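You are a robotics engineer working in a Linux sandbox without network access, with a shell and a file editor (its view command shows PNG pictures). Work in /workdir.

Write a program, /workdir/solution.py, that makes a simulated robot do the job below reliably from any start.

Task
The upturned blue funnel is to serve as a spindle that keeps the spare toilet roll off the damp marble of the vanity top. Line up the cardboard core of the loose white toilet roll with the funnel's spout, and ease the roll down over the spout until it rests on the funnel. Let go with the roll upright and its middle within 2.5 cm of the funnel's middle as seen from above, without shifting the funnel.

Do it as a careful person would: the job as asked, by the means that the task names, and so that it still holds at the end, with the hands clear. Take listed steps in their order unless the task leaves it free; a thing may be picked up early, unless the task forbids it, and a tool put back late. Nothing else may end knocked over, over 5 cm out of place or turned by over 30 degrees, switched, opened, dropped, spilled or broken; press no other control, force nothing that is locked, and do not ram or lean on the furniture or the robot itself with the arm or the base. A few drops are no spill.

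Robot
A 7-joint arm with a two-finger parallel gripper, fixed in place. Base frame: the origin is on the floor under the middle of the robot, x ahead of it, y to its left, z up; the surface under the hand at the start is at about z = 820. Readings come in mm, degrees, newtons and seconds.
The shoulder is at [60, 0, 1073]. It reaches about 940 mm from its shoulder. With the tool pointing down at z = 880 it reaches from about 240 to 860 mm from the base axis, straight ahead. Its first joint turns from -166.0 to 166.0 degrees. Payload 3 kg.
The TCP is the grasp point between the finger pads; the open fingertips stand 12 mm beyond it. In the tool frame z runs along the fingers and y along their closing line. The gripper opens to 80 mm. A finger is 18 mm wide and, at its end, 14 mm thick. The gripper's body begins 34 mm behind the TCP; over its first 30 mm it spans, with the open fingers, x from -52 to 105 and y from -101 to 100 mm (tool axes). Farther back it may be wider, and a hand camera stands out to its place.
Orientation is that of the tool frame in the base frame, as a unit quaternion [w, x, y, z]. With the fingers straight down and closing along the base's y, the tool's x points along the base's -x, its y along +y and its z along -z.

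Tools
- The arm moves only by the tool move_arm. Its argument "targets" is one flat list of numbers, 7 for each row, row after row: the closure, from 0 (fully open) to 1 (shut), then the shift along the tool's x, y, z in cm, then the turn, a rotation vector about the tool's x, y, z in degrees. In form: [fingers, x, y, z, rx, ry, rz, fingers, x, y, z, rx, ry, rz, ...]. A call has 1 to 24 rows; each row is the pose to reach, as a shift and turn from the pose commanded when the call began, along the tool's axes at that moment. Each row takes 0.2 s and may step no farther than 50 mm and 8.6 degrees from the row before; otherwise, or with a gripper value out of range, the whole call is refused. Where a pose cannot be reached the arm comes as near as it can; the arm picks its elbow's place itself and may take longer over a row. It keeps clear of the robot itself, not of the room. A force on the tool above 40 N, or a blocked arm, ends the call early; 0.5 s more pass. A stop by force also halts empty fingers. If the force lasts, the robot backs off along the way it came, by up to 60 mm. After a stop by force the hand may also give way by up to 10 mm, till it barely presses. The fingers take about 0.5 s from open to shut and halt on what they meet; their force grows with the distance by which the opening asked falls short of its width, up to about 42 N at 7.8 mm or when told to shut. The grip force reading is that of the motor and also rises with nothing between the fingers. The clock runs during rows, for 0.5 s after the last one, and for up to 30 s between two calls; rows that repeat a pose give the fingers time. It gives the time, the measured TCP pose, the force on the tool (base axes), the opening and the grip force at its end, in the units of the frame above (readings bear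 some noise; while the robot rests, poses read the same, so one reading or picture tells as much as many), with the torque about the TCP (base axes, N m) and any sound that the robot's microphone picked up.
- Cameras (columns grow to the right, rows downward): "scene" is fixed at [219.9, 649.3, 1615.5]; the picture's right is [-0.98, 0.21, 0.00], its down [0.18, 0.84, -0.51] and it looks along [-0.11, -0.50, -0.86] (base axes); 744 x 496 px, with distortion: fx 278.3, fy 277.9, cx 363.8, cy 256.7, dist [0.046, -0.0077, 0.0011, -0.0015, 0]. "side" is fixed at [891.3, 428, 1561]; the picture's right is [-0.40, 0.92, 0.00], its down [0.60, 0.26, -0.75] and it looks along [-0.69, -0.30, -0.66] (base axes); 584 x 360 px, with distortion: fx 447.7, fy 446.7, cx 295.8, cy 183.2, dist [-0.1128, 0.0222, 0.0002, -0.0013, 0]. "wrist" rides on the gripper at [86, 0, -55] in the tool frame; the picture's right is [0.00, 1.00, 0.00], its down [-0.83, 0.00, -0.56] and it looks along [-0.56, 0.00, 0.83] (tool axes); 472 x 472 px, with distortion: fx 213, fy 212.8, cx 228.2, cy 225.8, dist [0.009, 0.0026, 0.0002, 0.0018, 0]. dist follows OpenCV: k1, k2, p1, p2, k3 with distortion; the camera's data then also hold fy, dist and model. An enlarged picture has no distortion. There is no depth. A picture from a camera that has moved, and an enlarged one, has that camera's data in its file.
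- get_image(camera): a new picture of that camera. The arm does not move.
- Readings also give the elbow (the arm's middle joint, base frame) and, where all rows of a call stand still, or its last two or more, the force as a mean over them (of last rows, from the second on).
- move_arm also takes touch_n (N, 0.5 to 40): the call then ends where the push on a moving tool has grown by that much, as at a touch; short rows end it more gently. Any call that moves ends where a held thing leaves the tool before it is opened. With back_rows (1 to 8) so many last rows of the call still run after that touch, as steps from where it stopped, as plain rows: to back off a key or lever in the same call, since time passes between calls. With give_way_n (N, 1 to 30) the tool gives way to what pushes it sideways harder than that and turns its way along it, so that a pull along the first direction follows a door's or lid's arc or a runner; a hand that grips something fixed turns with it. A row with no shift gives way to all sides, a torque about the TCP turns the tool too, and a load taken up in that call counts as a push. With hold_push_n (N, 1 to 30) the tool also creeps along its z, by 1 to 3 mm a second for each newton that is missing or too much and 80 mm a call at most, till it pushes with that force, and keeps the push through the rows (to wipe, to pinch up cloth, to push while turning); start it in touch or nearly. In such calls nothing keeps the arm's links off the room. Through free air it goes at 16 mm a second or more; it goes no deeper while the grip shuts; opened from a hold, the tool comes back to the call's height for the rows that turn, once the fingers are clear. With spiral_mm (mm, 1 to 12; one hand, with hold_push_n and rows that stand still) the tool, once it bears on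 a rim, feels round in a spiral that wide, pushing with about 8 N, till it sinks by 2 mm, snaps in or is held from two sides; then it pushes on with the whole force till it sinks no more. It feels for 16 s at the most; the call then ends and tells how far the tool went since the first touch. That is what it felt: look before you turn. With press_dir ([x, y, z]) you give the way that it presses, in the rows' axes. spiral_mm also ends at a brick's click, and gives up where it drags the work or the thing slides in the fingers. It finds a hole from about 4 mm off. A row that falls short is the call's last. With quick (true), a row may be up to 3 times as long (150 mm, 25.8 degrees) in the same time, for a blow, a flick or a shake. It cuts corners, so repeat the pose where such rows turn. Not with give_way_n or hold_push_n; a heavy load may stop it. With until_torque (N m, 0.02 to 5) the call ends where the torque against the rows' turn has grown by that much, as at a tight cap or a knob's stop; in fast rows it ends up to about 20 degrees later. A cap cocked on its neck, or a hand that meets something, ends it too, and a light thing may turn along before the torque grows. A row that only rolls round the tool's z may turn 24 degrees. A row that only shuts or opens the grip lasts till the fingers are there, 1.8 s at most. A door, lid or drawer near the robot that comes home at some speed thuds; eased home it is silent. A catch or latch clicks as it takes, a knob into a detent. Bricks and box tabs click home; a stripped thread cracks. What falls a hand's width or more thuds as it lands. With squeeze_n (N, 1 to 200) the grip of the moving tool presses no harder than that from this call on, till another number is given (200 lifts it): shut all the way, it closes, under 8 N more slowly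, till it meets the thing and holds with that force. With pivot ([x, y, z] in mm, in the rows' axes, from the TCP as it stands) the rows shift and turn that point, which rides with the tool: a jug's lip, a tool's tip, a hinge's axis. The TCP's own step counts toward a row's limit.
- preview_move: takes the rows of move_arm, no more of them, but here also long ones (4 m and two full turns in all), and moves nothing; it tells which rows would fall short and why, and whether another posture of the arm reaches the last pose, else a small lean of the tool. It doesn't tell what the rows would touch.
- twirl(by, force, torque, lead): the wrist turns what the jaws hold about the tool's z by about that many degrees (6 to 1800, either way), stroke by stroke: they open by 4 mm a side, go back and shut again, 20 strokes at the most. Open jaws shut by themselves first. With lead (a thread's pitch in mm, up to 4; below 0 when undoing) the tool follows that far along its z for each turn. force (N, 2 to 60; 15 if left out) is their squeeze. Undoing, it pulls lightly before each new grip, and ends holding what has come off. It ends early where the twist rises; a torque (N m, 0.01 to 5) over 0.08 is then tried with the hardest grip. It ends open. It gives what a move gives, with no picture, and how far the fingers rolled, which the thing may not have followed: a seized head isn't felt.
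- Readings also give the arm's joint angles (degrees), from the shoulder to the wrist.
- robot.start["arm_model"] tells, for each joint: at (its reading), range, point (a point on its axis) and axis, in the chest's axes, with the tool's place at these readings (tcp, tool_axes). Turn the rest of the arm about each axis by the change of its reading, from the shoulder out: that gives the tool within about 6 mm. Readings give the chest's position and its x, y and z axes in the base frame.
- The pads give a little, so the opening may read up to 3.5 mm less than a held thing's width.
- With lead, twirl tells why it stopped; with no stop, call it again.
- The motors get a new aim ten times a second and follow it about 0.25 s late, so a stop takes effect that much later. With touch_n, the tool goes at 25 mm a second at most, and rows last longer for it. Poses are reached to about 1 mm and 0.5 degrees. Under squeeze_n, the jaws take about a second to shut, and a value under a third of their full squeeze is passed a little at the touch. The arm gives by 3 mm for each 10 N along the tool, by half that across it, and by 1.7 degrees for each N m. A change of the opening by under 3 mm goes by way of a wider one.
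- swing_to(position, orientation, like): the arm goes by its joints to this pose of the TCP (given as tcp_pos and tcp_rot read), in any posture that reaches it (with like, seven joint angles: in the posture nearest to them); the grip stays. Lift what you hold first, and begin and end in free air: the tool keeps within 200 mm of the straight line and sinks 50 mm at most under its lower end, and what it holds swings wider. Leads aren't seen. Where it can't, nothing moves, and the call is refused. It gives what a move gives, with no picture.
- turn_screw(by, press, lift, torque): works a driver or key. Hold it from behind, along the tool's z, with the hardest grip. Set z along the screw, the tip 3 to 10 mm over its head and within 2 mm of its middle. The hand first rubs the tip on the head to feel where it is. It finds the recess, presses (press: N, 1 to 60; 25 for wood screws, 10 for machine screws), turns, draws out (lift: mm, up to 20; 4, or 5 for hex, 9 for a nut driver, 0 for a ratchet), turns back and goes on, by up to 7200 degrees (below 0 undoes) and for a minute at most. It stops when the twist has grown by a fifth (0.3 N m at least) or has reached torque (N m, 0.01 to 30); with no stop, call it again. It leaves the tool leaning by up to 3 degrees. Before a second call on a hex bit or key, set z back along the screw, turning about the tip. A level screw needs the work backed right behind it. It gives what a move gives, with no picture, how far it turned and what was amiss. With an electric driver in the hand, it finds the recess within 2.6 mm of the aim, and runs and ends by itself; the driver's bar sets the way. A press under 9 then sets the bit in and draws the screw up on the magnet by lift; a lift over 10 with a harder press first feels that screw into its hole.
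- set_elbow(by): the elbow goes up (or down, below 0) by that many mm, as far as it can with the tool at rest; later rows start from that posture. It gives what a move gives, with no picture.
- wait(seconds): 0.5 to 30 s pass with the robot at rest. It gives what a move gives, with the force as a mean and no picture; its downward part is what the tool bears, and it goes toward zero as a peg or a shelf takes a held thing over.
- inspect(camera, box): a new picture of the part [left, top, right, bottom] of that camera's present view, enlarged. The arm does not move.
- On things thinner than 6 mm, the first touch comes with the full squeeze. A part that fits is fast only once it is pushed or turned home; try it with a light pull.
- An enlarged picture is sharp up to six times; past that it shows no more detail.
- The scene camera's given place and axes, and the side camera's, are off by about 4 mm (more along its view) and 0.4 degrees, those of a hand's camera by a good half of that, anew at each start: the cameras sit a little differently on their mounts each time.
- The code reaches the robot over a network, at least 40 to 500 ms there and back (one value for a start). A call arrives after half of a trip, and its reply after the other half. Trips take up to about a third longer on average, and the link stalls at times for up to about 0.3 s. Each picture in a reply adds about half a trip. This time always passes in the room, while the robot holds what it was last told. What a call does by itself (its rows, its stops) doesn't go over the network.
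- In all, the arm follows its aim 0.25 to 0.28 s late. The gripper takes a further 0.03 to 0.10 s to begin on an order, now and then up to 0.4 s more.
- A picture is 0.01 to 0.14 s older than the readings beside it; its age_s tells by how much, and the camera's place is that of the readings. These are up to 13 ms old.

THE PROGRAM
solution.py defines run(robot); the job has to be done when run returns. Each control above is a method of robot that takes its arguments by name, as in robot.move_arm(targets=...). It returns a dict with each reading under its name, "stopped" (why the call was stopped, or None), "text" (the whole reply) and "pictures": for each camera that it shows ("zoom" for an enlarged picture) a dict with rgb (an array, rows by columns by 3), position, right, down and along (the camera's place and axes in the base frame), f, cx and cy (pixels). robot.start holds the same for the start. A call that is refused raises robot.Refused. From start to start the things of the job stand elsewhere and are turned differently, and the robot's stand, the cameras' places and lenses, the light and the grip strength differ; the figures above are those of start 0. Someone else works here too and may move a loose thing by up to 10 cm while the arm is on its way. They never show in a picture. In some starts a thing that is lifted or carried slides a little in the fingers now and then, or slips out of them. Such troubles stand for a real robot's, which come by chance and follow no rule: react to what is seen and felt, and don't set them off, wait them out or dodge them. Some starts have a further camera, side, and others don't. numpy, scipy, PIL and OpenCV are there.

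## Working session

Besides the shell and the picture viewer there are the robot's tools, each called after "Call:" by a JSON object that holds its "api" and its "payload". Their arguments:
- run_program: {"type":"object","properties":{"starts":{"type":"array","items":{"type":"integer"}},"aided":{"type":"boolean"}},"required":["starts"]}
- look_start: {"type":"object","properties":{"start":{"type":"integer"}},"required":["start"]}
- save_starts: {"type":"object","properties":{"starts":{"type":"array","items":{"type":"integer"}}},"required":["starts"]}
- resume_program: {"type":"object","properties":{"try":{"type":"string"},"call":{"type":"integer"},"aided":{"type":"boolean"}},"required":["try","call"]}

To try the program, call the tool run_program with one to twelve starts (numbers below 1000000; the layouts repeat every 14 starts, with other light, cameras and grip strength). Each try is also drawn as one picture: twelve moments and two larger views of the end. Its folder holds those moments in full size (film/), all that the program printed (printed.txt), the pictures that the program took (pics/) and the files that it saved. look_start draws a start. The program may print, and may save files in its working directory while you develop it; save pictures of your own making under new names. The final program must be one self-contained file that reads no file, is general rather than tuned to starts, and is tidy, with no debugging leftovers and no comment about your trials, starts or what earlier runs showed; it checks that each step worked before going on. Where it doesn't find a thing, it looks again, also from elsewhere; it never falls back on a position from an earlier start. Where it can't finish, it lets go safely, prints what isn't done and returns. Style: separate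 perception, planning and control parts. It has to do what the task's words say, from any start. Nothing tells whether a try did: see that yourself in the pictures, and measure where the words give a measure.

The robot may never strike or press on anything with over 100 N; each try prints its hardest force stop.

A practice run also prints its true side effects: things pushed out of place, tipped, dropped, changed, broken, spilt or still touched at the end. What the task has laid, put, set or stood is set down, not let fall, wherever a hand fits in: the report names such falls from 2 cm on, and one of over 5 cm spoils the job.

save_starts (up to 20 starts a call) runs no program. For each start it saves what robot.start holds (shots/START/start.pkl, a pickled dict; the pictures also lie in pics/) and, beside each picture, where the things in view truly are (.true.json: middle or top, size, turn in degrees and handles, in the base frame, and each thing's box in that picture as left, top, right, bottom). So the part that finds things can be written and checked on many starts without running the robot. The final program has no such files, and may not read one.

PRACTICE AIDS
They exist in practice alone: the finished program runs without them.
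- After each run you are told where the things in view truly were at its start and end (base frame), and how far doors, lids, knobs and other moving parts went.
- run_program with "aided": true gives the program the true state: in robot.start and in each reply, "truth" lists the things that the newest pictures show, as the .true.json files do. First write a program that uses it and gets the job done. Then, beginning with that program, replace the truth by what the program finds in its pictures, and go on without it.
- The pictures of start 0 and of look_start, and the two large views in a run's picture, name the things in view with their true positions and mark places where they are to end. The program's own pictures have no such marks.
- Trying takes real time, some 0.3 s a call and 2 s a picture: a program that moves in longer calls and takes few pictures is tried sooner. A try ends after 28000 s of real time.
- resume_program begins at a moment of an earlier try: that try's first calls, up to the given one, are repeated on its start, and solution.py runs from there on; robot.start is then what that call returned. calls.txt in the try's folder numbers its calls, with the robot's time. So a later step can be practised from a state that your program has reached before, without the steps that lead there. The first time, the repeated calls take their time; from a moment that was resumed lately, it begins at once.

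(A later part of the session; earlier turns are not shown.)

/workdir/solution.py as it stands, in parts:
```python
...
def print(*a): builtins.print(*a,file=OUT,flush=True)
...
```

```bash
cd /workdir; mkdir -p src; cat > src/a_head.py <<'E'
"""Set the loose toilet roll down over the spout of the upturned funnel.

The roll is wider than the gripper opens, so its wall is pinched from above, with one finger in
the core. The hand camera follows the roll in the fingers and lines its core up with the funnel;
the last millimetres are done by touch. Lengths are in mm and places in the base frame.
"""
from dataclasses import dataclass

import cv2
import numpy as np
from scipy.optimize import least_squares
from scipy.spatial.transform import Rotation

UP = np.array([0.0, 0.0, 1.0])
TABLE_Z = 820.0
BASIN_HEIGHT = 123.0

ROLL_HEIGHT = 98.0
ROLL_RADIUS = 56.0
CORE_RADIUS = 21.0                                  # where the paper meets the cardboard
BORE_RADIUS = 20.0
WALL = ROLL_RADIUS - BORE_RADIUS
WALL_MIDDLE = (ROLL_RADIUS + BORE_RADIUS) / 2

FUNNEL_HEIGHTS = (0.0, 5.0, 71.5, 125.0)            # foot, top of the rim, neck, tip of the spout
FUNNEL_RADII = (57.3, 57.3, 7.9, 5.7)
FUNNEL_TAB = 22.0
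SPOUT_Z = TABLE_Z + FUNNEL_HEIGHTS[-1]
SEAT_Z = TABLE_Z + np.interp(BORE_RADIUS, FUNNEL_RADII[2:0:-1], FUNNEL_HEIGHTS[2:0:-1])

FINGERTIP = 12.0                                    # from the TCP to the ends of the fingers
FULL_OPENING = 80.0


def unit(vector):
    return vector / np.linalg.norm(vector, axis=-1, keepdims=True)


def distance(a, b):
    """Distance of two places as seen from above."""
    return float(np.hypot(a[0] - b[0], a[1] - b[1]))


def turn_between(a, b):
    """The least rotation that takes the unit vector a to b."""
    return Rotation.align_vectors([b], [a])[0]


@dataclass
class Pose:
    """Place and orientation of the tool."""
    place: np.ndarray
    turn: Rotation

    def to_base(self, points):
        return self.place + self.turn.apply(points)

    def to_tool(self, points):
        return self.turn.inv().apply(points - self.place)

    def shifted(self, shift):
        return Pose(self.place + shift, self.turn)

    def at_height(self, z):
        return self.shifted(UP * (z - self.place[2]))


@dataclass
class Roll:
    """The roll by the middle of its upper end and its axis, which points out of that end.

    A pinch flattens the whole roll along the closing line `across`, to `squash` of its width.
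    """
    top: np.ndarray
    axis: np.ndarray
    across: np.ndarray = None
    squash: float = 1.0

    @property
    def bottom(self):
        return self.top - ROLL_HEIGHT * self.axis

    @property
    def middle(self):
        return self.top - ROLL_HEIGHT / 2 * self.axis

    @property
    def tilt(self):
        return float(np.degrees(np.arccos(np.clip(self.axis[2], -1, 1))))

    def frame(self):
        """Rows: two spokes, the second of them along the flattening, and the axis."""
        across = self.across if self.across is not None else np.eye(3)[np.argmin(abs(self.axis))]
        first = unit(np.cross(across, self.axis))
        return np.array([first, np.cross(self.axis, first), self.axis])

    def points(self, local):
        """Places of points that are given on the unflattened roll, from the middle of its top."""
        return self.top + (local * [1.0, self.squash, 1.0]) @ self.frame()

    def local(self, point):
        return self.frame() @ (point - self.top) / [1.0, self.squash, 1.0]

    def carried(self, before, after):
        """Where the roll is once the tool that holds it has gone from one pose to another."""
        turn = after.turn * before.turn.inv()
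        return Roll(after.to_base(before.to_tool(self.top)), turn.apply(self.axis),
                    after.turn.apply([0, 1, 0]), self.squash)


E
cat > src/b_perception.py <<'E'
# ---------------------------------------------------------------------------------- perception

class View:
    """A white-balanced picture with its camera, and a mask of what the hand hides in it."""

    def __init__(self, picture):
        rgb = np.asarray(picture["rgb"], np.float32)
        grey = rgb.mean(axis=2)
        low, high = np.percentile(grey, [60, 95])
        self.rgb = rgb / np.maximum(np.median(rgb[(grey >= low) & (grey <= high)], axis=0), 1.0)
        self.rgb = self.rgb.astype(np.float32)
        self.grey = self.rgb.mean(axis=2)
        self.size = np.array(grey.shape[::-1])
        self.origin = np.asarray(picture["position"], float)
        self.axes = np.array([picture["right"], picture["down"], picture["along"]], float)
        self.focal = np.array([picture["f"], picture.get("fy", picture["f"])], float)
        self.centre = np.array([picture["cx"], picture["cy"]], float)
        self.dist = np.asarray(picture.get("dist", np.zeros(5)), float)
        self.hidden = np.zeros(grey.shape, np.uint8)

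    def depth(self, points):
        return (points - self.origin) @ self.axes[2]

    def pixel_size(self, points):
        """Width of a pixel, in mm, at these points."""
        return np.maximum(self.depth(points), 1.0) / self.focal[0]

    def project(self, points):
        seen = (points - self.origin) @ self.axes.T
        x, y = np.clip(seen[..., :2] / np.maximum(seen[..., 2:], 1.0), -2.2, 2.2).T
        k1, k2, p1, p2, k3 = self.dist
        r2 = x * x + y * y
        radial = 1 + r2 * (k1 + r2 * (k2 + r2 * k3))
        bent = [x * radial + 2 * p1 * x * y + p2 * (r2 + 2 * x * x),
                y * radial + 2 * p2 * x * y + p1 * (r2 + 2 * y * y)]
        return np.stack(bent, axis=-1) * self.focal + self.centre

    def rays(self, pixels):
        bent = ((pixels - self.centre) / self.focal).reshape(-1, 1, 2)
        flat = cv2.undistortPoints(bent, np.eye(3), self.dist)[:, 0]
        return np.c_[flat, np.ones(len(flat))] @ self.axes

    def on_level(self, pixels, z):
        """Where the pixels' rays meet the height z; rays that do not fall end far away."""
        rays = self.rays(pixels)
        return self.origin + rays * ((z - self.origin[2]) / np.minimum(rays[:, 2:], -1e-3))

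    def shows(self, pixels, border=2):
        inside = np.all((pixels >= border) & (pixels <= self.size - 1 - border), axis=1)
        column, row = np.clip(np.rint(pixels), 0, self.size - 1).astype(int).T
        return inside & (self.hidden[row, column] == 0)

    def sample(self, image, pixels):
        pixels = pixels.astype(np.float32)
        return cv2.remap(image, pixels[..., 0], pixels[..., 1], cv2.INTER_LINEAR,
                         borderMode=cv2.BORDER_REPLICATE)

    def hide(self, corners):
        """Marks what lies behind the convex body with these corners."""
        cv2.fillConvexPoly(self.hidden, cv2.convexHull(np.rint(self.project(corners)).astype(np.int32)), 1)

    def hide_hand(self, pose, opening):
        """Marks the fingers and the gripper's body in a picture of the hand camera."""
        def box(xs, ys, zs):
            return [(x, y, z) for x in xs for y in ys for z in zs]

        for side in (-1, 1):
            tip = box((-11, 11), side * (opening / 2 + np.array([-1.5, 16])), (-9, 13.5))
            root = box((-12, 12), side * (opening / 2 + np.array([2, 29])), (-45, -34))
            self.hide(pose.to_base(tip + root))
        self.hide(pose.to_base(box((-30, 30), (-60, 60), (-60, -33))))

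    def hide_roll(self, roll, margin=2.5):
        ends = [circle(ROLL_RADIUS + margin, z, 48) for z in (margin, -ROLL_HEIGHT - margin)]
        self.hide(roll.points(np.vstack(ends)))

    def box_round(self, points):
        """The square part of the picture that holds these points, for an enlarged picture."""
        pixels = np.clip(self.project(points), 0, self.size - 1)
        low, high = pixels.min(axis=0), pixels.max(axis=0)
        side = int(np.clip((high - low).max(), 80, self.size.min()))
        corner = np.clip(np.rint((low + high - side) / 2), 0, self.size - side).astype(int)
        return [*corner.tolist(), *(corner + side).tolist()]


def circle(radius, z, count):
    angles = np.linspace(0, 2 * np.pi, count, endpoint=False)
    return np.c_[radius * np.cos(angles), radius * np.sin(angles), np.full(count, z)]


def on_vanity(place):
    """Whether a place lies in the part of the room in front of the robot where the job is."""
    return place[0] > 150 and np.hypot(place[0], place[1]) < 1150


def outlines(mask, least_area):
    found = cv2.findContours(mask.astype(np.uint8), cv2.RETR_LIST, cv2.CHAIN_APPROX_NONE)[0]
    return [c[:, 0] for c in found if -cv2.contourArea(c, oriented=True) >= least_area]


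def thinned(points, most):
    return points[np.linspace(0, len(points) - 1, min(most, len(points))).astype(int)]


def core_outlines(view):
    """Outlines of dark brown ovals with pale paper all round them: open ends of a roll's core."""
    smooth = cv2.GaussianBlur(view.rgb, (0, 0), 0.7)
    grey = smooth.mean(axis=2)
    found = []
    for level in (0.5, 0.38, 0.28, 0.2, 0.14):
        for outline in outlines(grey < level, 25):
            (column, row), sides, _ = cv2.fitEllipse(outline.astype(np.float32))
            middle, oval = np.array([column, row]), np.pi / 4 * sides[0] * sides[1]
            if not 0.88 * oval < cv2.contourArea(outline) < 1.08 * oval or min(sides) < 0.25 * max(sides):
                continue
            if any(np.linalg.norm(middle - other.mean(axis=0)) < min(sides) / 2 for other in found):
                continue
            spokes = thinned(outline, 40) - middle
            inner = view.sample(smooth, (middle + 0.75 * spokes)[None])[0].mean(axis=0)
            outer = view.sample(smooth, (middle + 1.6 * spokes)[None])[0]
            paper = np.median(outer, axis=0)
            brownness = (inner[0] + 0.01) / (inner[2] + 0.01) * (paper[2] + 0.01) / (paper[0] + 0.01)
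            if (brownness > 1.3 and np.percentile(outer.mean(axis=1), 15) > max(2 * inner.mean(), 0.25)
                    and view.shows(outline, border=1).mean() > 0.85):
                found.append(outline.astype(float))
    return found


def find_upright_rolls(view, top_z):
    """Rolls in a picture that stand upright with their upper end at the height top_z."""
    rolls = []
    for outline in core_outlines(view):
        points = view.on_level(outline, top_z)
        a, b, c = np.linalg.lstsq(np.c_[2 * points[:, :2], np.ones(len(points))],
                                  (points[:, :2] ** 2).sum(axis=1), rcond=None)[0]
        top = np.array([a, b, top_z])
        radii = np.linalg.norm(points - top, axis=1)
        pixel = view.pixel_size(top)
        if (on_vanity(top) and abs(radii.mean() + pixel / 2 - CORE_RADIUS) < 1.5 + pixel
                and radii.std() < 0.6 + pixel / 2):
            rolls.append(Roll(top, UP))
    return rolls


def roll_edges(roll, eye):
    """Points on the edges that the roll shows to an eye, with tangents, in the roll's own axes.

    The third array tells the part: 0 core, 1 upper end, 2 and 3 the sides, 4 lower end.
    """
    x, y, _ = roll.local(eye)
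    facing, span = np.arctan2(y, x), np.arccos(min(1.0, ROLL_RADIUS / np.hypot(x, y)))

    def arc(radius, z, angles):
        cos, sin, zero = np.cos(angles), np.sin(angles), np.zeros(len(angles))
        return np.c_[radius * cos, radius * sin, zero + z], np.c_[-sin, cos, zero]

    def side(angle):
        depths = np.linspace(0.08, 0.92, 16 if span > 0.2 else 0)[:, None] * ROLL_HEIGHT
        start = ROLL_RADIUS * np.array([np.cos(angle), np.sin(angle), 0.0])
        return start - depths * UP, np.tile(UP, (len(depths), 1))

    parts = [arc(CORE_RADIUS, 0, np.arange(48) * np.pi / 24), arc(ROLL_RADIUS, 0, np.arange(72) * np.pi / 36),
             side(facing - span), side(facing + span),
             arc(ROLL_RADIUS, -ROLL_HEIGHT, facing + np.linspace(-span, span, 30 if span > 0.2 else 0))]
    labels = np.concatenate([np.full(len(points), n) for n, (points, _) in enumerate(parts)])
    return np.vstack([p for p, _ in parts]), np.vstack([t for _, t in parts]), labels


def match_edges(view, roll, reach):
    """Looks, up to `reach` mm to either side of the roll's expected edges, for those in the picture.

    Gives the model's points, their parts, the edges' pixels and normals, and how clear each is.
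    """
    local, tangents, parts = roll_edges(roll, view.origin)
    pixels = view.project(roll.points(local))
    shown = view.shows(pixels, border=4) & (view.depth(roll.points(local)) > 20)
    if not shown.any():
        return None
    local, tangents, parts, pixels = local[shown], tangents[shown], parts[shown], pixels[shown]
    along = unit(view.project(roll.points(local + 0.1 * tangents)) - pixels + 1e-9)
    normals = np.c_[along[:, 1], -along[:, 0]]
    inward = view.project(roll.top) - pixels
    normals *= np.where((normals * inward).sum(axis=1, keepdims=True) > 0, -1, 1)

    ranges = np.maximum(reach / view.pixel_size(roll.points(local)), 1.5)[:, None]
    steps = np.arange(-np.ceil(ranges.max()) - 2, np.ceil(ranges.max()) + 2.1, 0.5)
    lines = pixels[:, None] + steps[:, None] * normals[:, None]
    profiles = np.mean([view.sample(view.rgb, lines + shift * along[:, None]) for shift in (-2, -1, 0, 1, 2)],
                       axis=0)
    slopes = profiles[:, 4:] - profiles[:, :-4]
    steps = steps[2:-2]
    strength = np.where(parts[:, None] == 0, np.maximum(slopes[..., 2], 0), np.linalg.norm(slopes, axis=2))
    strength /= np.percentile(profiles.mean(axis=2), 80, axis=1, keepdims=True) + 0.05
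    peaks = (strength >= np.roll(strength, 1, axis=1)) & (strength >= np.roll(strength, -1, axis=1))
    merit = np.sqrt(strength) * peaks * np.clip(1 - 0.6 * (steps / ranges) ** 2, 0, 1) * (abs(steps) <= ranges)
    best = np.clip(merit.argmax(axis=1), 1, len(steps) - 2)
    rows = np.arange(len(best))
    before, peak, after = (strength[rows, best + n] for n in (-1, 0, 1))
    offsets = steps[best] + 0.5 * np.clip((after - before) / (2 * (2 * peak - before - after) + 1e-9), -1, 1)
    clear = np.clip(peak / np.where(parts == 0, 0.3, 0.15), 0, 1) * (merit[rows, best] > 0)
    return local, parts, pixels + offsets[:, None] * normals, normals, clear


def fit_roll(views, guess, slack=(5.0, 5.0, 5.0), tilt_slack=5.0, reaches=(6.0, 3.0, 1.5, 1.0)):
    """Fits the roll's edges to pictures, from a guess that may be off by `slack` and `tilt_slack`.

    Gives the roll and the shares of its core's edge and of its other edges that the pictures bear out.
    """
    spokes = guess.frame()[:2]
    spread = np.array([*slack, *[np.radians(tilt_slack)] * 2, 0.03 if guess.across is not None else 1e-4])

    def roll_of(change):
        return Roll(guess.top + change[:3], unit(guess.axis + change[3:5] @ spokes), spokes[1],
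                    guess.squash + change[5])

    def misses(change, matches):
        roll = roll_of(change)
        return np.concatenate([((view.project(roll.points(local)) - edges) * normals).sum(axis=1)
                               * view.pixel_size(roll.points(local))
                               for view, (local, _, edges, normals, _) in matches])

    change = np.zeros(6)
    for reach in reaches:
        matches = [(view, match_edges(view, roll_of(change), reach)) for view in views]
        matches = [(view, match) for view, match in matches if match is not None]
        if not matches:
            return guess, 0.0, 0.0
        parts, clear = (np.concatenate([match[n] for _, match in matches]) for n in (1, 4))
        for scale in (reach / 2, reach / 4, reach / 4):
            weights = np.sqrt(clear * np.where(parts == 0, 3, 1) / (1 + (misses(change, matches) / scale) ** 2))
            change = least_squares(lambda c: np.r_[misses(c, matches) * weights / scale, c / spread],
                                   change, x_scale=spread, max_nfev=3).x
    pixel = min(view.pixel_size(guess.top) for view in views)
    met = (abs(misses(change, matches)) < 0.6 + pixel / 2) & (clear > np.where(parts == 0, 0.5, 0.2))
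    roll = roll_of(change)
    roll.across = guess.across
    return roll, met[parts == 0].sum() / max((parts == 0).sum(), 16), met[parts > 0].sum() / max((parts > 0).sum(), 16)


def funnel_misses(view, pixels, places, table_z):
    """How far each pixel's ray passes outside a funnel at each of the places; below 0: inside."""
    heights = np.linspace(0, FUNNEL_HEIGHTS[-1], 51)
    rays = view.rays(pixels)
    passes = view.origin[:2] + (rays[:, None, :2] / np.minimum(rays[:, None, 2:], -1e-3)
                                * (table_z + heights - view.origin[2])[:, None])
    gaps = np.linalg.norm(passes - places[:, None, None], axis=3)
    return (gaps - np.interp(heights, FUNNEL_HEIGHTS, FUNNEL_RADII)).min(axis=2)


def blue_outlines(view):
    """Outlines of the patches that have the funnel's colour, to a fraction of a pixel."""
    red, green, blue = cv2.split(cv2.GaussianBlur(view.rgb, (0, 0), 0.8))
    excess = blue - red
    coloured = (excess > 0.2 * (blue + red) + 0.02) & (green > 0.33 * blue)
    coloured = cv2.morphologyEx(coloured.astype(np.uint8), cv2.MORPH_OPEN, np.ones((3, 3)))
    count, labels, stats, _ = cv2.connectedComponentsWithStats(coloured)
    found = []
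    for label in range(1, count):
        if stats[label, cv2.CC_STAT_AREA] < 80:
            continue
        patch = labels == label
        near = cv2.dilate(patch.astype(np.uint8), np.ones((7, 7)))
        level = cv2.resize(excess * near / np.median(excess[patch]), None, fx=3, fy=3)
        outline = max(outlines(level > 0.42, 1), key=len, default=None)
        if outline is not None:
            found.append((outline - 1.0) / 3)
    return found


def find_funnel(view, table_z=TABLE_Z):
    """Where the axis of the upturned funnel is, from the part of its outline that shows, or None."""
    best, most = None, 0.0
    for outline in blue_outlines(view):
        near = view.on_level(outline.mean(axis=0, keepdims=True), table_z + 25)[0]
        outline = outline[view.shows(outline)]
        pixel = view.pixel_size(near)
        length = len(outline) / 3 * pixel
        if not on_vanity(near) or not 50 < length < 900:
            continue
        steps = np.arange(-70, 71, 5.0)
        places = near[:2] + np.stack(np.meshgrid(steps, steps), axis=-1).reshape(-1, 2)
        misses = funnel_misses(view, thinned(outline, 40), places, table_z)
        merits = np.exp(-(misses / 4) ** 2) - 0.5 * (misses > 6) - (misses > FUNNEL_TAB + 6)
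        place, outline = places[merits.sum(axis=1).argmax()], thinned(outline, 240)
        for scale in (2.0, 0.5 * pixel):
            place = least_squares(lambda p: funnel_misses(view, outline, p[None], table_z)[0], place,
                                  loss="cauchy", f_scale=scale).x
        misses = funnel_misses(view, outline, place[None], table_z)[0]
        share = np.mean(abs(misses) < 0.6 + pixel)
        if share > 0.4 and np.mean(misses > FUNNEL_TAB + 6) < 0.05 and share * length > max(most, 55):
            best, most = np.array([*place, TABLE_Z]), share * length
    return best


def find_basin_rim(view):
    """Points on the basin's rim, which shows as a long black line between pale surfaces."""
    around = cv2.morphologyEx(view.grey, cv2.MORPH_CLOSE, np.ones((11, 11)))
    line = (view.grey < 0.45 * around) & (around > 0.5) & (view.hidden == 0)
    _, labels, stats, _ = cv2.connectedComponentsWithStats(line.astype(np.uint8))
    long = np.hypot(stats[:, cv2.CC_STAT_WIDTH], stats[:, cv2.CC_STAT_HEIGHT]) > 70
    pixels = np.argwhere(line & long[labels])[::5, ::-1].astype(float)
    return view.on_level(pixels, TABLE_Z + BASIN_HEIGHT) if len(pixels) else np.empty((0, 3))


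E
cat > dev/t_start.py <<'E'
import sys,json,pickle,glob,time
exec(open('src/a_head.py').read()+open('src/b_perception.py').read())
def pose_of(r):
    w,x,y,z=r['tcp_rot']; return Pose(np.array(r['tcp_pos'],float),Rotation.from_quat([x,y,z,w]))
er={};ef={}
for s in sorted(int(d.split('/')[1]) for d in glob.glob('shots/*')):
    d=pickle.load(open(f'shots/{s}/start.pkl','rb')); T={}
    for f in glob.glob(f'shots/{s}/pics/*.true.json'):
        for t in json.load(open(f))['things']: T[t['name']]=t
    R=np.array(T['toilet roll']['centre']); f=T['funnel']; y=np.radians(f['yaw']); F=np.array(f['centre'][:2])-10*np.array([np.cos(y),np.sin(y)])
    assert T['toilet roll']['foot_top_z']==[820,918] and f['foot_top_z']==[820,945]
    out=[];t0=time.time()
    for c,p in d['pictures'].items():
        v=View(p)
        if c=='wrist': v.hide_hand(pose_of(d),d['width'])
        rs=find_upright_rolls(v,918); fu=find_funnel(v)
        out.append(f"{c[:2]} R{[round(distance(r.top,R)) for r in rs]} F{None if fu is None else round(distance(fu,F))}")
    print(s,' | '.join(out),round(time.time()-t0,1))
E
python3 dev/t_start.py
```

```text
0 sc R[4] F3 | wr R[] F2 | si R[4] F3 0.7
1 sc R[4] F6 | wr R[] F2 | si R[1] F1 0.6
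2 sc R[5] F4 | wr R[3] F3 | si R[1] F1 0.7
3 sc R[4] F7 | wr R[] F4 | si R[5] F8 0.7
4 sc R[5] F5 | wr R[1] F3 | si R[7] F7 0.7
5 sc R[2] F4 | wr R[12] F8 | si R[7] F5 0.7
6 sc R[10] F10 | wr R[] F1 | si R[5] F5 0.6
7 sc R[] F4 | wr R[4] F3 | si R[3] F6 0.6
8 sc R[8] F10 | wr R[] F6 | si R[9] F5 0.6
9 sc R[4] F6 | wr R[7] F4 | si R[2] F6 0.7
10 sc R[2] F2 | wr R[5] F3 | si R[4] F6 0.7
11 sc R[3] F7 | wr R[9] F5 | si R[1] F5 0.6
12 sc R[4] F4 | wr R[2] F4 | si R[5] F6 0.6
13 sc R[15] F17 | wr R[5] F8 | si R[2] F2 0.7
14 sc R[6] F6 | wr R[2] F2 | si R[3] F2 0.6
15 sc R[6] F4 | wr R[] F6 | si R[3] F5 0.7
16 sc R[8] F8 | wr R[] F5 | si R[7] F4 0.6
17 sc R[6] F8 | wr R[] F9 | si R[5] F6 0.7
18 sc R[4] F5 | wr R[2] F2 | si R[2] F5 0.7
19 sc R[3] F5 | wr R[] F4 | si R[10] F11 0.8
20 sc R[5] F6 | wr R[] F4 | si R[1] F2 0.7
21 sc R[3] F4 | wr R[5] F5 | si R[2] F4 0.7
22 sc R[6] F5 | wr R[] F1 | si R[2] F4 0.7
23 sc R[10] F12 | wr R[4] F6 | si R[2] F10 0.6
24 sc R[6] F5 | wr R[] F4 | si R[4] F4 0.6
25 sc R[2] F4 | wr R[] F1 | si R[4] F1 0.6
26 sc R[9] F9 | wr R[6] F1 | si R[2] F7 0.6
27 sc R[6] F7 | wr R[] F2 | si R[5] F7 0.6
28 sc R[5] F9 | wr R[1] F2 | si R[4] F6 0.6
29 sc R[19] F23 | wr R[7] F1 | si R[3] F8 0.6
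30 sc R[1] F6 | wr R[4] F3 | si R[4] F9 0.6
31 sc R[5] F6 | wr R[] F12 | si R[7] F6 0.6
32 sc R[7] F6 | wr R[1] F2 | si R[3] F1 0.6
33 sc R[2] F2 | wr R[5] F3 | si R[9] F9 0.7
34 sc R[4] F5 | wr R[5] F3 | si R[3] F3 0.6
35 sc R[3] F1 | wr R[5] F4 | si R[2] F2 0.7
36 sc R[4] F4 | wr R[] F2 | si R[6] F6 0.6
37 sc R[11] F15 | wr R[] F2 | si R[2] F5 0.6
38 sc R[] F13 | wr R[3] F4 | si R[3] F5 0.6
39 sc R[6] F7 | wr R[1] F6 | si R[4] F3 0.6
40 sc R[5] F8 | wr R[3] F3 | si R[1] F6 0.6
41 sc R[2] F3 | wr R[7] F7 | si R[6] F11 0.6
42 sc R[7] F8 | wr R[] F1 | si R[3] F1 0.6
43 sc R[3] F4 | wr R[2] F2 | si R[7] F4 0.6
44 sc R[4] F6 | wr R[8] F4 | si R[4] F9 0.7
45 sc R[6] F8 | wr R[3] F4 | si R[3] F5 0.7
46 sc R[6] F7 | wr R[2] F2 | si R[3] F2 0.8
47 sc R[5] F8 | wr R[] F2 | si R[6] F8 0.6
48 sc R[5] F7 | wr R[6] F7 | si R[6] F7 0.6
49 sc R[9] F13 | wr R[7] F4 | si R[1] F1 0.6
50 sc R[6] F13 | wr R[] F1 | si R[5] F4 0.7
51 sc R[2] F5 | wr R[4] F8 | si R[2] F6 0.6
52 sc R[7] F7 | wr R[] F4 | si R[3] F5 0.6
53 sc R[3] F7 | wr R[5] F1 | si R[2] F3 0.6
54 sc R[3] F3 | wr R[15] F8 | si R[4] F6 0.6
55 sc R[7] F9 | wr R[4] F3 | si R[2] F4 0.6
56 sc R[5] F7 | wr R[] F2 | si R[4] F8 0.6
57 sc R[5] F7 | wr R[] F7 | si R[4] F5 0.7
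58 sc R[3] F3 | wr R[] F3 | si R[4] F5 0.7
59 sc R[6] F5 | wr R[5] F5 | si R[1] F2 0.7
```

```bash
cd /workdir && ls -la . src dev && cat src/a_head.py src/b_perception.py
```

```text
.:
total 36
drwxr-xr-x  8 agent agent 4096 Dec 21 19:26 .
drwxr-xr-x 22 root  root  4096 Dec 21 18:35 ..
drwxr-xr-x  2 agent agent 4096 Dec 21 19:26 dev
drwxr-xr-x  2 agent agent 4096 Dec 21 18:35 pics
drwxr-xr-x 32 agent agent 4096 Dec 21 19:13 runs
drwxr-xr-x 62 agent agent 4096 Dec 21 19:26 shots
-rw-r--r--  1 agent agent 2738 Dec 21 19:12 solution.py
drwxr-xr-x  2 agent agent 4096 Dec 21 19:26 src
drwxr-xr-x  3 agent agent 4096 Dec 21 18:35 start0

dev:
total 9000
drwxr-xr-x 2 agent agent    4096 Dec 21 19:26 .
drwxr-xr-x 8 agent agent    4096 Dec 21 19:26 ..
-rw-r--r-- 1 agent agent 3442065 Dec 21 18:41 all_scene.png
-rw-r--r-- 1 agent agent 2987887 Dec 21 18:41 all_side.png
-rw-r--r-- 1 agent agent 2695688 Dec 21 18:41 all_wrist.png
-rw-r--r-- 1 agent agent     236 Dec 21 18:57 brief.sh
-rw-r--r-- 1 agent agent    2409 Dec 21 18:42 explore1.py
-rw-r--r-- 1 agent agent    2893 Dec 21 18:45 explore2.py
-rw-r--r-- 1 agent agent    2925 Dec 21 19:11 explore3.py
-rw-r--r-- 1 agent agent     197 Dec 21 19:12 inhand.sh
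-rw-r--r-- 1 agent agent   34989 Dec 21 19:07 m.png
-rw-r--r-- 1 agent agent    1961 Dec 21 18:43 meas.py
-rw-r--r-- 1 agent agent    1949 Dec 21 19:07 meas2.py
-rw-r--r-- 1 agent agent     720 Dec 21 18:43 mont.py
-rw-r--r-- 1 agent agent    1075 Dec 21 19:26 t_start.py

src:
total 28
drwxr-xr-x 2 agent agent  4096 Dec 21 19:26 .
drwxr-xr-x 8 agent agent  4096 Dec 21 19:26 ..
-rw-r--r-- 1 agent agent  3573 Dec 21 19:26 a_head.py
-rw-r--r-- 1 agent agent 15773 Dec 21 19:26 b_perception.py
"""Set the loose toilet roll down over the spout of the upturned funnel.

The roll is wider than the gripper opens, so its wall is pinched from above, with one finger in
the core. The hand camera follows the roll in the fingers and lines its core up with the funnel;
the last millimetres are done by touch. Lengths are in mm and places in the base frame.
"""
from dataclasses import dataclass

import cv2
import numpy as np
from scipy.optimize import least_squares
from scipy.spatial.transform import Rotation

UP = np.array([0.0, 0.0, 1.0])
TABLE_Z = 820.0
BASIN_HEIGHT = 123.0

ROLL_HEIGHT = 98.0
ROLL_RADIUS = 56.0
CORE_RADIUS = 21.0                                  # where the paper meets the cardboard
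BORE_RADIUS = 20.0
WALL = ROLL_RADIUS - BORE_RADIUS
WALL_MIDDLE = (ROLL_RADIUS + BORE_RADIUS) / 2

FUNNEL_HEIGHTS = (0.0, 5.0, 71.5, 125.0)            # foot, top of the rim, neck, tip of the spout
FUNNEL_RADII = (57.3, 57.3, 7.9, 5.7)
FUNNEL_TAB = 22.0
SPOUT_Z = TABLE_Z + FUNNEL_HEIGHTS[-1]
SEAT_Z = TABLE_Z + np.interp(BORE_RADIUS, FUNNEL_RADII[2:0:-1], FUNNEL_HEIGHTS[2:0:-1])

FINGERTIP = 12.0                                    # from the TCP to the ends of the fingers
FULL_OPENING = 80.0


def unit(vector):
    return vector / np.linalg.norm(vector, axis=-1, keepdims=True)


def distance(a, b):
    """Distance of two places as seen from above."""
    return float(np.hypot(a[0] - b[0], a[1] - b[1]))


def turn_between(a, b):
    """The least rotation that takes the unit vector a to b."""
    return Rotation.align_vectors([b], [a])[0]


@dataclass
class Pose:
    """Place and orientation of the tool."""
    place: np.ndarray
    turn: Rotation

    def to_base(self, points):
        return self.place + self.turn.apply(points)

    def to_tool(self, points):
        return self.turn.inv().apply(points - self.place)

    def shifted(self, shift):
        return Pose(self.place + shift, self.turn)

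    def at_height(self, z):
        return self.shifted(UP * (z - self.place[2]))


@dataclass
class Roll:
    """The roll by the middle of its upper end and its axis, which points out of that end.

    A pinch flattens the whole roll along the closing line `across`, to `squash` of its width.
    """
    top: np.ndarray
    axis: np.ndarray
    across: np.ndarray = None
    squash: float = 1.0

    @property
    def bottom(self):
        return self.top - ROLL_HEIGHT * self.axis

    @property
    def middle(self):
        return self.top - ROLL_HEIGHT / 2 * self.axis

    @property
    def tilt(self):
        return float(np.degrees(np.arccos(np.clip(self.axis[2], -1, 1))))

    def frame(self):
        """Rows: two spokes, the second of them along the flattening, and the axis."""
        across = self.across if self.across is not None else np.eye(3)[np.argmin(abs(self.axis))]
        first = unit(np.cross(across, self.axis))
        return np.array([first, np.cross(self.axis, first), self.axis])

    def points(self, local):
        """Places of points that are given on the unflattened roll, from the middle of its top."""
        return self.top + (local * [1.0, self.squash, 1.0]) @ self.frame()

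    def local(self, point):
        return self.frame() @ (point - self.top) / [1.0, self.squash, 1.0]

    def carried(self, before, after):
        """Where the roll is once the tool that holds it has gone from one pose to another."""
        turn = after.turn * before.turn.inv()
        return Roll(after.to_base(before.to_tool(self.top)), turn.apply(self.axis),
                    after.turn.apply([0, 1, 0]), self.squash)


# ---------------------------------------------------------------------------------- perception

class View:
    """A white-balanced picture with its camera, and a mask of what the hand hides in it."""

    def __init__(self, picture):
        rgb = np.asarray(picture["rgb"], np.float32)
        grey = rgb.mean(axis=2)
        low, high = np.percentile(grey, [60, 95])
        self.rgb = rgb / np.maximum(np.median(rgb[(grey >= low) & (grey <= high)], axis=0), 1.0)
        self.rgb = self.rgb.astype(np.float32)
        self.grey = self.rgb.mean(axis=2)
        self.size = np.array(grey.shape[::-1])
        self.origin = np.asarray(picture["position"], float)
        self.axes = np.array([picture["right"], picture["down"], picture["along"]], float)
        self.focal = np.array([picture["f"], picture.get("fy", picture["f"])], float)
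        self.centre = np.array([picture["cx"], picture["cy"]], float)
        self.dist = np.asarray(picture.get("dist", np.zeros(5)), float)
        self.hidden = np.zeros(grey.shape, np.uint8)

    def depth(self, points):
        return (points - self.origin) @ self.axes[2]

    def pixel_size(self, points):
        """Width of a pixel, in mm, at these points."""
        return np.maximum(self.depth(points), 1.0) / self.focal[0]

    def project(self, points):
        seen = (points - self.origin) @ self.axes.T
        x, y = np.clip(seen[..., :2] / np.maximum(seen[..., 2:], 1.0), -2.2, 2.2).T
        k1, k2, p1, p2, k3 = self.dist
        r2 = x * x + y * y
        radial = 1 + r2 * (k1 + r2 * (k2 + r2 * k3))
        bent = [x * radial + 2 * p1 * x * y + p2 * (r2 + 2 * x * x),
                y * radial + 2 * p2 * x * y + p1 * (r2 + 2 * y * y)]
        return np.stack(bent, axis=-1) * self.focal + self.centre

    def rays(self, pixels):
        bent = ((pixels - self.centre) / self.focal).reshape(-1, 1, 2)
        flat = cv2.undistortPoints(bent, np.eye(3), self.dist)[:, 0]
        return np.c_[flat, np.ones(len(flat))] @ self.axes

    def on_level(self, pixels, z):
        """Where the pixels' rays meet the height z; rays that do not fall end far away."""
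        rays = self.rays(pixels)
        return self.origin + rays * ((z - self.origin[2]) / np.minimum(rays[:, 2:], -1e-3))

    def shows(self, pixels, border=2):
        inside = np.all((pixels >= border) & (pixels <= self.size - 1 - border), axis=1)
        column, row = np.clip(np.rint(pixels), 0, self.size - 1).astype(int).T
        return inside & (self.hidden[row, column] == 0)

    def sample(self, image, pixels):
        pixels = pixels.astype(np.float32)
        return cv2.remap(image, pixels[..., 0], pixels[..., 1], cv2.INTER_LINEAR,
                         borderMode=cv2.BORDER_REPLICATE)

    def hide(self, corners):
        """Marks what lies behind the convex body with these corners."""
        cv2.fillConvexPoly(self.hidden, cv2.convexHull(np.rint(self.project(corners)).astype(np.int32)), 1)

    def hide_hand(self, pose, opening):
        """Marks the fingers and the gripper's body in a picture of the hand camera."""
        def box(xs, ys, zs):
            return [(x, y, z) for x in xs for y in ys for z in zs]

        for side in (-1, 1):
            tip = box((-11, 11), side * (opening / 2 + np.array([-1.5, 16])), (-9, 13.5))
            root = box((-12, 12), side * (opening / 2 + np.array([2, 29])), (-45, -34))
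            self.hide(pose.to_base(tip + root))
        self.hide(pose.to_base(box((-30, 30), (-60, 60), (-60, -33))))

    def hide_roll(self, roll, margin=2.5):
        ends = [circle(ROLL_RADIUS + margin, z, 48) for z in (margin, -ROLL_HEIGHT - margin)]
        self.hide(roll.points(np.vstack(ends)))

    def box_round(self, points):
        """The square part of the picture that holds these points, for an enlarged picture."""
        pixels = np.clip(self.project(points), 0, self.size - 1)
        low, high = pixels.min(axis=0), pixels.max(axis=0)
        side = int(np.clip((high - low).max(), 80, self.size.min()))
        corner = np.clip(np.rint((low + high - side) / 2), 0, self.size - side).astype(int)
        return [*corner.tolist(), *(corner + side).tolist()]


def circle(radius, z, count):
    angles = np.linspace(0, 2 * np.pi, count, endpoint=False)
    return np.c_[radius * np.cos(angles), radius * np.sin(angles), np.full(count, z)]


def on_vanity(place):
    """Whether a place lies in the part of the room in front of the robot where the job is."""
    return place[0] > 150 and np.hypot(place[0], place[1]) < 1150


def outlines(mask, least_area):
    found = cv2.findContours(mask.astype(np.uint8), cv2.RETR_LIST, cv2.CHAIN_APPROX_NONE)[0]
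    return [c[:, 0] for c in found if -cv2.contourArea(c, oriented=True) >= least_area]


def thinned(points, most):
    return points[np.linspace(0, len(points) - 1, min(most, len(points))).astype(int)]


def core_outlines(view):
    """Outlines of dark brown ovals with pale paper all round them: open ends of a roll's core."""
    smooth = cv2.GaussianBlur(view.rgb, (0, 0), 0.7)
    grey = smooth.mean(axis=2)
    found = []
    for level in (0.5, 0.38, 0.28, 0.2, 0.14):
        for outline in outlines(grey < level, 25):
            (column, row), sides, _ = cv2.fitEllipse(outline.astype(np.float32))
            middle, oval = np.array([column, row]), np.pi / 4 * sides[0] * sides[1]
            if not 0.88 * oval < cv2.contourArea(outline) < 1.08 * oval or min(sides) < 0.25 * max(sides):
                continue
            if any(np.linalg.norm(middle - other.mean(axis=0)) < min(sides) / 2 for other in found):
                continue
            spokes = thinned(outline, 40) - middle
            inner = view.sample(smooth, (middle + 0.75 * spokes)[None])[0].mean(axis=0)
            outer = view.sample(smooth, (middle + 1.6 * spokes)[None])[0]
            paper = np.median(outer, axis=0)
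            brownness = (inner[0] + 0.01) / (inner[2] + 0.01) * (paper[2] + 0.01) / (paper[0] + 0.01)
            if (brownness > 1.3 and np.percentile(outer.mean(axis=1), 15) > max(2 * inner.mean(), 0.25)
                    and view.shows(outline, border=1).mean() > 0.85):
                found.append(outline.astype(float))
    return found


def find_upright_rolls(view, top_z):
    """Rolls in a picture that stand upright with their upper end at the height top_z."""
    rolls = []
    for outline in core_outlines(view):
        points = view.on_level(outline, top_z)
        a, b, c = np.linalg.lstsq(np.c_[2 * points[:, :2], np.ones(len(points))],
                                  (points[:, :2] ** 2).sum(axis=1), rcond=None)[0]
        top = np.array([a, b, top_z])
        radii = np.linalg.norm(points - top, axis=1)
        pixel = view.pixel_size(top)
        if (on_vanity(top) and abs(radii.mean() + pixel / 2 - CORE_RADIUS) < 1.5 + pixel
                and radii.std() < 0.6 + pixel / 2):
            rolls.append(Roll(top, UP))
    return rolls


def roll_edges(roll, eye):
    """Points on the edges that the roll shows to an eye, with tangents, in the roll's own axes.

    The third array tells the part: 0 core, 1 upper end, 2 and 3 the sides, 4 lower end.
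    """
    x, y, _ = roll.local(eye)
    facing, span = np.arctan2(y, x), np.arccos(min(1.0, ROLL_RADIUS / np.hypot(x, y)))

    def arc(radius, z, angles):
        cos, sin, zero = np.cos(angles), np.sin(angles), np.zeros(len(angles))
        return np.c_[radius * cos, radius * sin, zero + z], np.c_[-sin, cos, zero]

    def side(angle):
        depths = np.linspace(0.08, 0.92, 16 if span > 0.2 else 0)[:, None] * ROLL_HEIGHT
        start = ROLL_RADIUS * np.array([np.cos(angle), np.sin(angle), 0.0])
        return start - depths * UP, np.tile(UP, (len(depths), 1))

    parts = [arc(CORE_RADIUS, 0, np.arange(48) * np.pi / 24), arc(ROLL_RADIUS, 0, np.arange(72) * np.pi / 36),
             side(facing - span), side(facing + span),
             arc(ROLL_RADIUS, -ROLL_HEIGHT, facing + np.linspace(-span, span, 30 if span > 0.2 else 0))]
    labels = np.concatenate([np.full(len(points), n) for n, (points, _) in enumerate(parts)])
    return np.vstack([p for p, _ in parts]), np.vstack([t for _, t in parts]), labels


def match_edges(view, roll, reach):
    """Looks, up to `reach` mm to either side of the roll's expected edges, for those in the picture.

    Gives the model's points, their parts, the edges' pixels and normals, and how clear each is.
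    """
    local, tangents, parts = roll_edges(roll, view.origin)
    pixels = view.project(roll.points(local))
    shown = view.shows(pixels, border=4) & (view.depth(roll.points(local)) > 20)
    if not shown.any():
        return None
    local, tangents, parts, pixels = local[shown], tangents[shown], parts[shown], pixels[shown]
    along = unit(view.project(roll.points(local + 0.1 * tangents)) - pixels + 1e-9)
    normals = np.c_[along[:, 1], -along[:, 0]]
    inward = view.project(roll.top) - pixels
    normals *= np.where((normals * inward).sum(axis=1, keepdims=True) > 0, -1, 1)

    ranges = np.maximum(reach / view.pixel_size(roll.points(local)), 1.5)[:, None]
    steps = np.arange(-np.ceil(ranges.max()) - 2, np.ceil(ranges.max()) + 2.1, 0.5)
    lines = pixels[:, None] + steps[:, None] * normals[:, None]
    profiles = np.mean([view.sample(view.rgb, lines + shift * along[:, None]) for shift in (-2, -1, 0, 1, 2)],
                       axis=0)
    slopes = profiles[:, 4:] - profiles[:, :-4]
    steps = steps[2:-2]
    strength = np.where(parts[:, None] == 0, np.maximum(slopes[..., 2], 0), np.linalg.norm(slopes, axis=2))
    strength /= np.percentile(profiles.mean(axis=2), 80, axis=1, keepdims=True) + 0.05
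    peaks = (strength >= np.roll(strength, 1, axis=1)) & (strength >= np.roll(strength, -1, axis=1))
    merit = np.sqrt(strength) * peaks * np.clip(1 - 0.6 * (steps / ranges) ** 2, 0, 1) * (abs(steps) <= ranges)
    best = np.clip(merit.argmax(axis=1), 1, len(steps) - 2)
    rows = np.arange(len(best))
    before, peak, after = (strength[rows, best + n] for n in (-1, 0, 1))
    offsets = steps[best] + 0.5 * np.clip((after - before) / (2 * (2 * peak - before - after) + 1e-9), -1, 1)
    clear = np.clip(peak / np.where(parts == 0, 0.3, 0.15), 0, 1) * (merit[rows, best] > 0)
    return local, parts, pixels + offsets[:, None] * normals, normals, clear


def fit_roll(views, guess, slack=(5.0, 5.0, 5.0), tilt_slack=5.0, reaches=(6.0, 3.0, 1.5, 1.0)):
    """Fits the roll's edges to pictures, from a guess that may be off by `slack` and `tilt_slack`.

    Gives the roll and the shares of its core's edge and of its other edges that the pictures bear out.
    """
    spokes = guess.frame()[:2]
    spread = np.array([*slack, *[np.radians(tilt_slack)] * 2, 0.03 if guess.across is not None else 1e-4])

    def roll_of(change):
        return Roll(guess.top + change[:3], unit(guess.axis + change[3:5] @ spokes), spokes[1],
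                    guess.squash + change[5])

    def misses(change, matches):
        roll = roll_of(change)
        return np.concatenate([((view.project(roll.points(local)) - edges) * normals).sum(axis=1)
                               * view.pixel_size(roll.points(local))
                               for view, (local, _, edges, normals, _) in matches])

    change = np.zeros(6)
    for reach in reaches:
        matches = [(view, match_edges(view, roll_of(change), reach)) for view in views]
        matches = [(view, match) for view, match in matches if match is not None]
        if not matches:
            return guess, 0.0, 0.0
        parts, clear = (np.concatenate([match[n] for _, match in matches]) for n in (1, 4))
        for scale in (reach / 2, reach / 4, reach / 4):
            weights = np.sqrt(clear * np.where(parts == 0, 3, 1) / (1 + (misses(change, matches) / scale) ** 2))
            change = least_squares(lambda c: np.r_[misses(c, matches) * weights / scale, c / spread],
                                   change, x_scale=spread, max_nfev=3).x
    pixel = min(view.pixel_size(guess.top) for view in views)
    met = (abs(misses(change, matches)) < 0.6 + pixel / 2) & (clear > np.where(parts == 0, 0.5, 0.2))
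    roll = roll_of(change)
    roll.across = guess.across
    return roll, met[parts == 0].sum() / max((parts == 0).sum(), 16), met[parts > 0].sum() / max((parts > 0).sum(), 16)


def funnel_misses(view, pixels, places, table_z):
    """How far each pixel's ray passes outside a funnel at each of the places; below 0: inside."""
    heights = np.linspace(0, FUNNEL_HEIGHTS[-1], 51)
    rays = view.rays(pixels)
    passes = view.origin[:2] + (rays[:, None, :2] / np.minimum(rays[:, None, 2:], -1e-3)
                                * (table_z + heights - view.origin[2])[:, None])
    gaps = np.linalg.norm(passes - places[:, None, None], axis=3)
    return (gaps - np.interp(heights, FUNNEL_HEIGHTS, FUNNEL_RADII)).min(axis=2)


def blue_outlines(view):
    """Outlines of the patches that have the funnel's colour, to a fraction of a pixel."""
    red, green, blue = cv2.split(cv2.GaussianBlur(view.rgb, (0, 0), 0.8))
    excess = blue - red
    coloured = (excess > 0.2 * (blue + red) + 0.02) & (green > 0.33 * blue)
    coloured = cv2.morphologyEx(coloured.astype(np.uint8), cv2.MORPH_OPEN, np.ones((3, 3)))
    count, labels, stats, _ = cv2.connectedComponentsWithStats(coloured)
    found = []
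    for label in range(1, count):
        if stats[label, cv2.CC_STAT_AREA] < 80:
            continue
        patch = labels == label
        near = cv2.dilate(patch.astype(np.uint8), np.ones((7, 7)))
        level = cv2.resize(excess * near / np.median(excess[patch]), None, fx=3, fy=3)
        outline = max(outlines(level > 0.42, 1), key=len, default=None)
        if outline is not None:
            found.append((outline - 1.0) / 3)
    return found


def find_funnel(view, table_z=TABLE_Z):
    """Where the axis of the upturned funnel is, from the part of its outline that shows, or None."""
    best, most = None, 0.0
    for outline in blue_outlines(view):
        near = view.on_level(outline.mean(axis=0, keepdims=True), table_z + 25)[0]
        outline = outline[view.shows(outline)]
        pixel = view.pixel_size(near)
        length = len(outline) / 3 * pixel
        if not on_vanity(near) or not 50 < length < 900:
            continue
        steps = np.arange(-70, 71, 5.0)
        places = near[:2] + np.stack(np.meshgrid(steps, steps), axis=-1).reshape(-1, 2)
        misses = funnel_misses(view, thinned(outline, 40), places, table_z)
        merits = np.exp(-(misses / 4) ** 2) - 0.5 * (misses > 6) - (misses > FUNNEL_TAB + 6)
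        place, outline = places[merits.sum(axis=1).argmax()], thinned(outline, 240)
        for scale in (2.0, 0.5 * pixel):
            place = least_squares(lambda p: funnel_misses(view, outline, p[None], table_z)[0], place,
                                  loss="cauchy", f_scale=scale).x
        misses = funnel_misses(view, outline, place[None], table_z)[0]
        share = np.mean(abs(misses) < 0.6 + pixel)
        if share > 0.4 and np.mean(misses > FUNNEL_TAB + 6) < 0.05 and share * length > max(most, 55):
            best, most = np.array([*place, TABLE_Z]), share * length
    return best


def find_basin_rim(view):
    """Points on the basin's rim, which shows as a long black line between pale surfaces."""
    around = cv2.morphologyEx(view.grey, cv2.MORPH_CLOSE, np.ones((11, 11)))
    line = (view.grey < 0.45 * around) & (around > 0.5) & (view.hidden == 0)
    _, labels, stats, _ = cv2.connectedComponentsWithStats(line.astype(np.uint8))
    long = np.hypot(stats[:, cv2.CC_STAT_WIDTH], stats[:, cv2.CC_STAT_HEIGHT]) > 70
    pixels = np.argwhere(line & long[labels])[::5, ::-1].astype(float)
    return view.on_level(pixels, TABLE_Z + BASIN_HEIGHT) if len(pixels) else np.empty((0, 3))
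```

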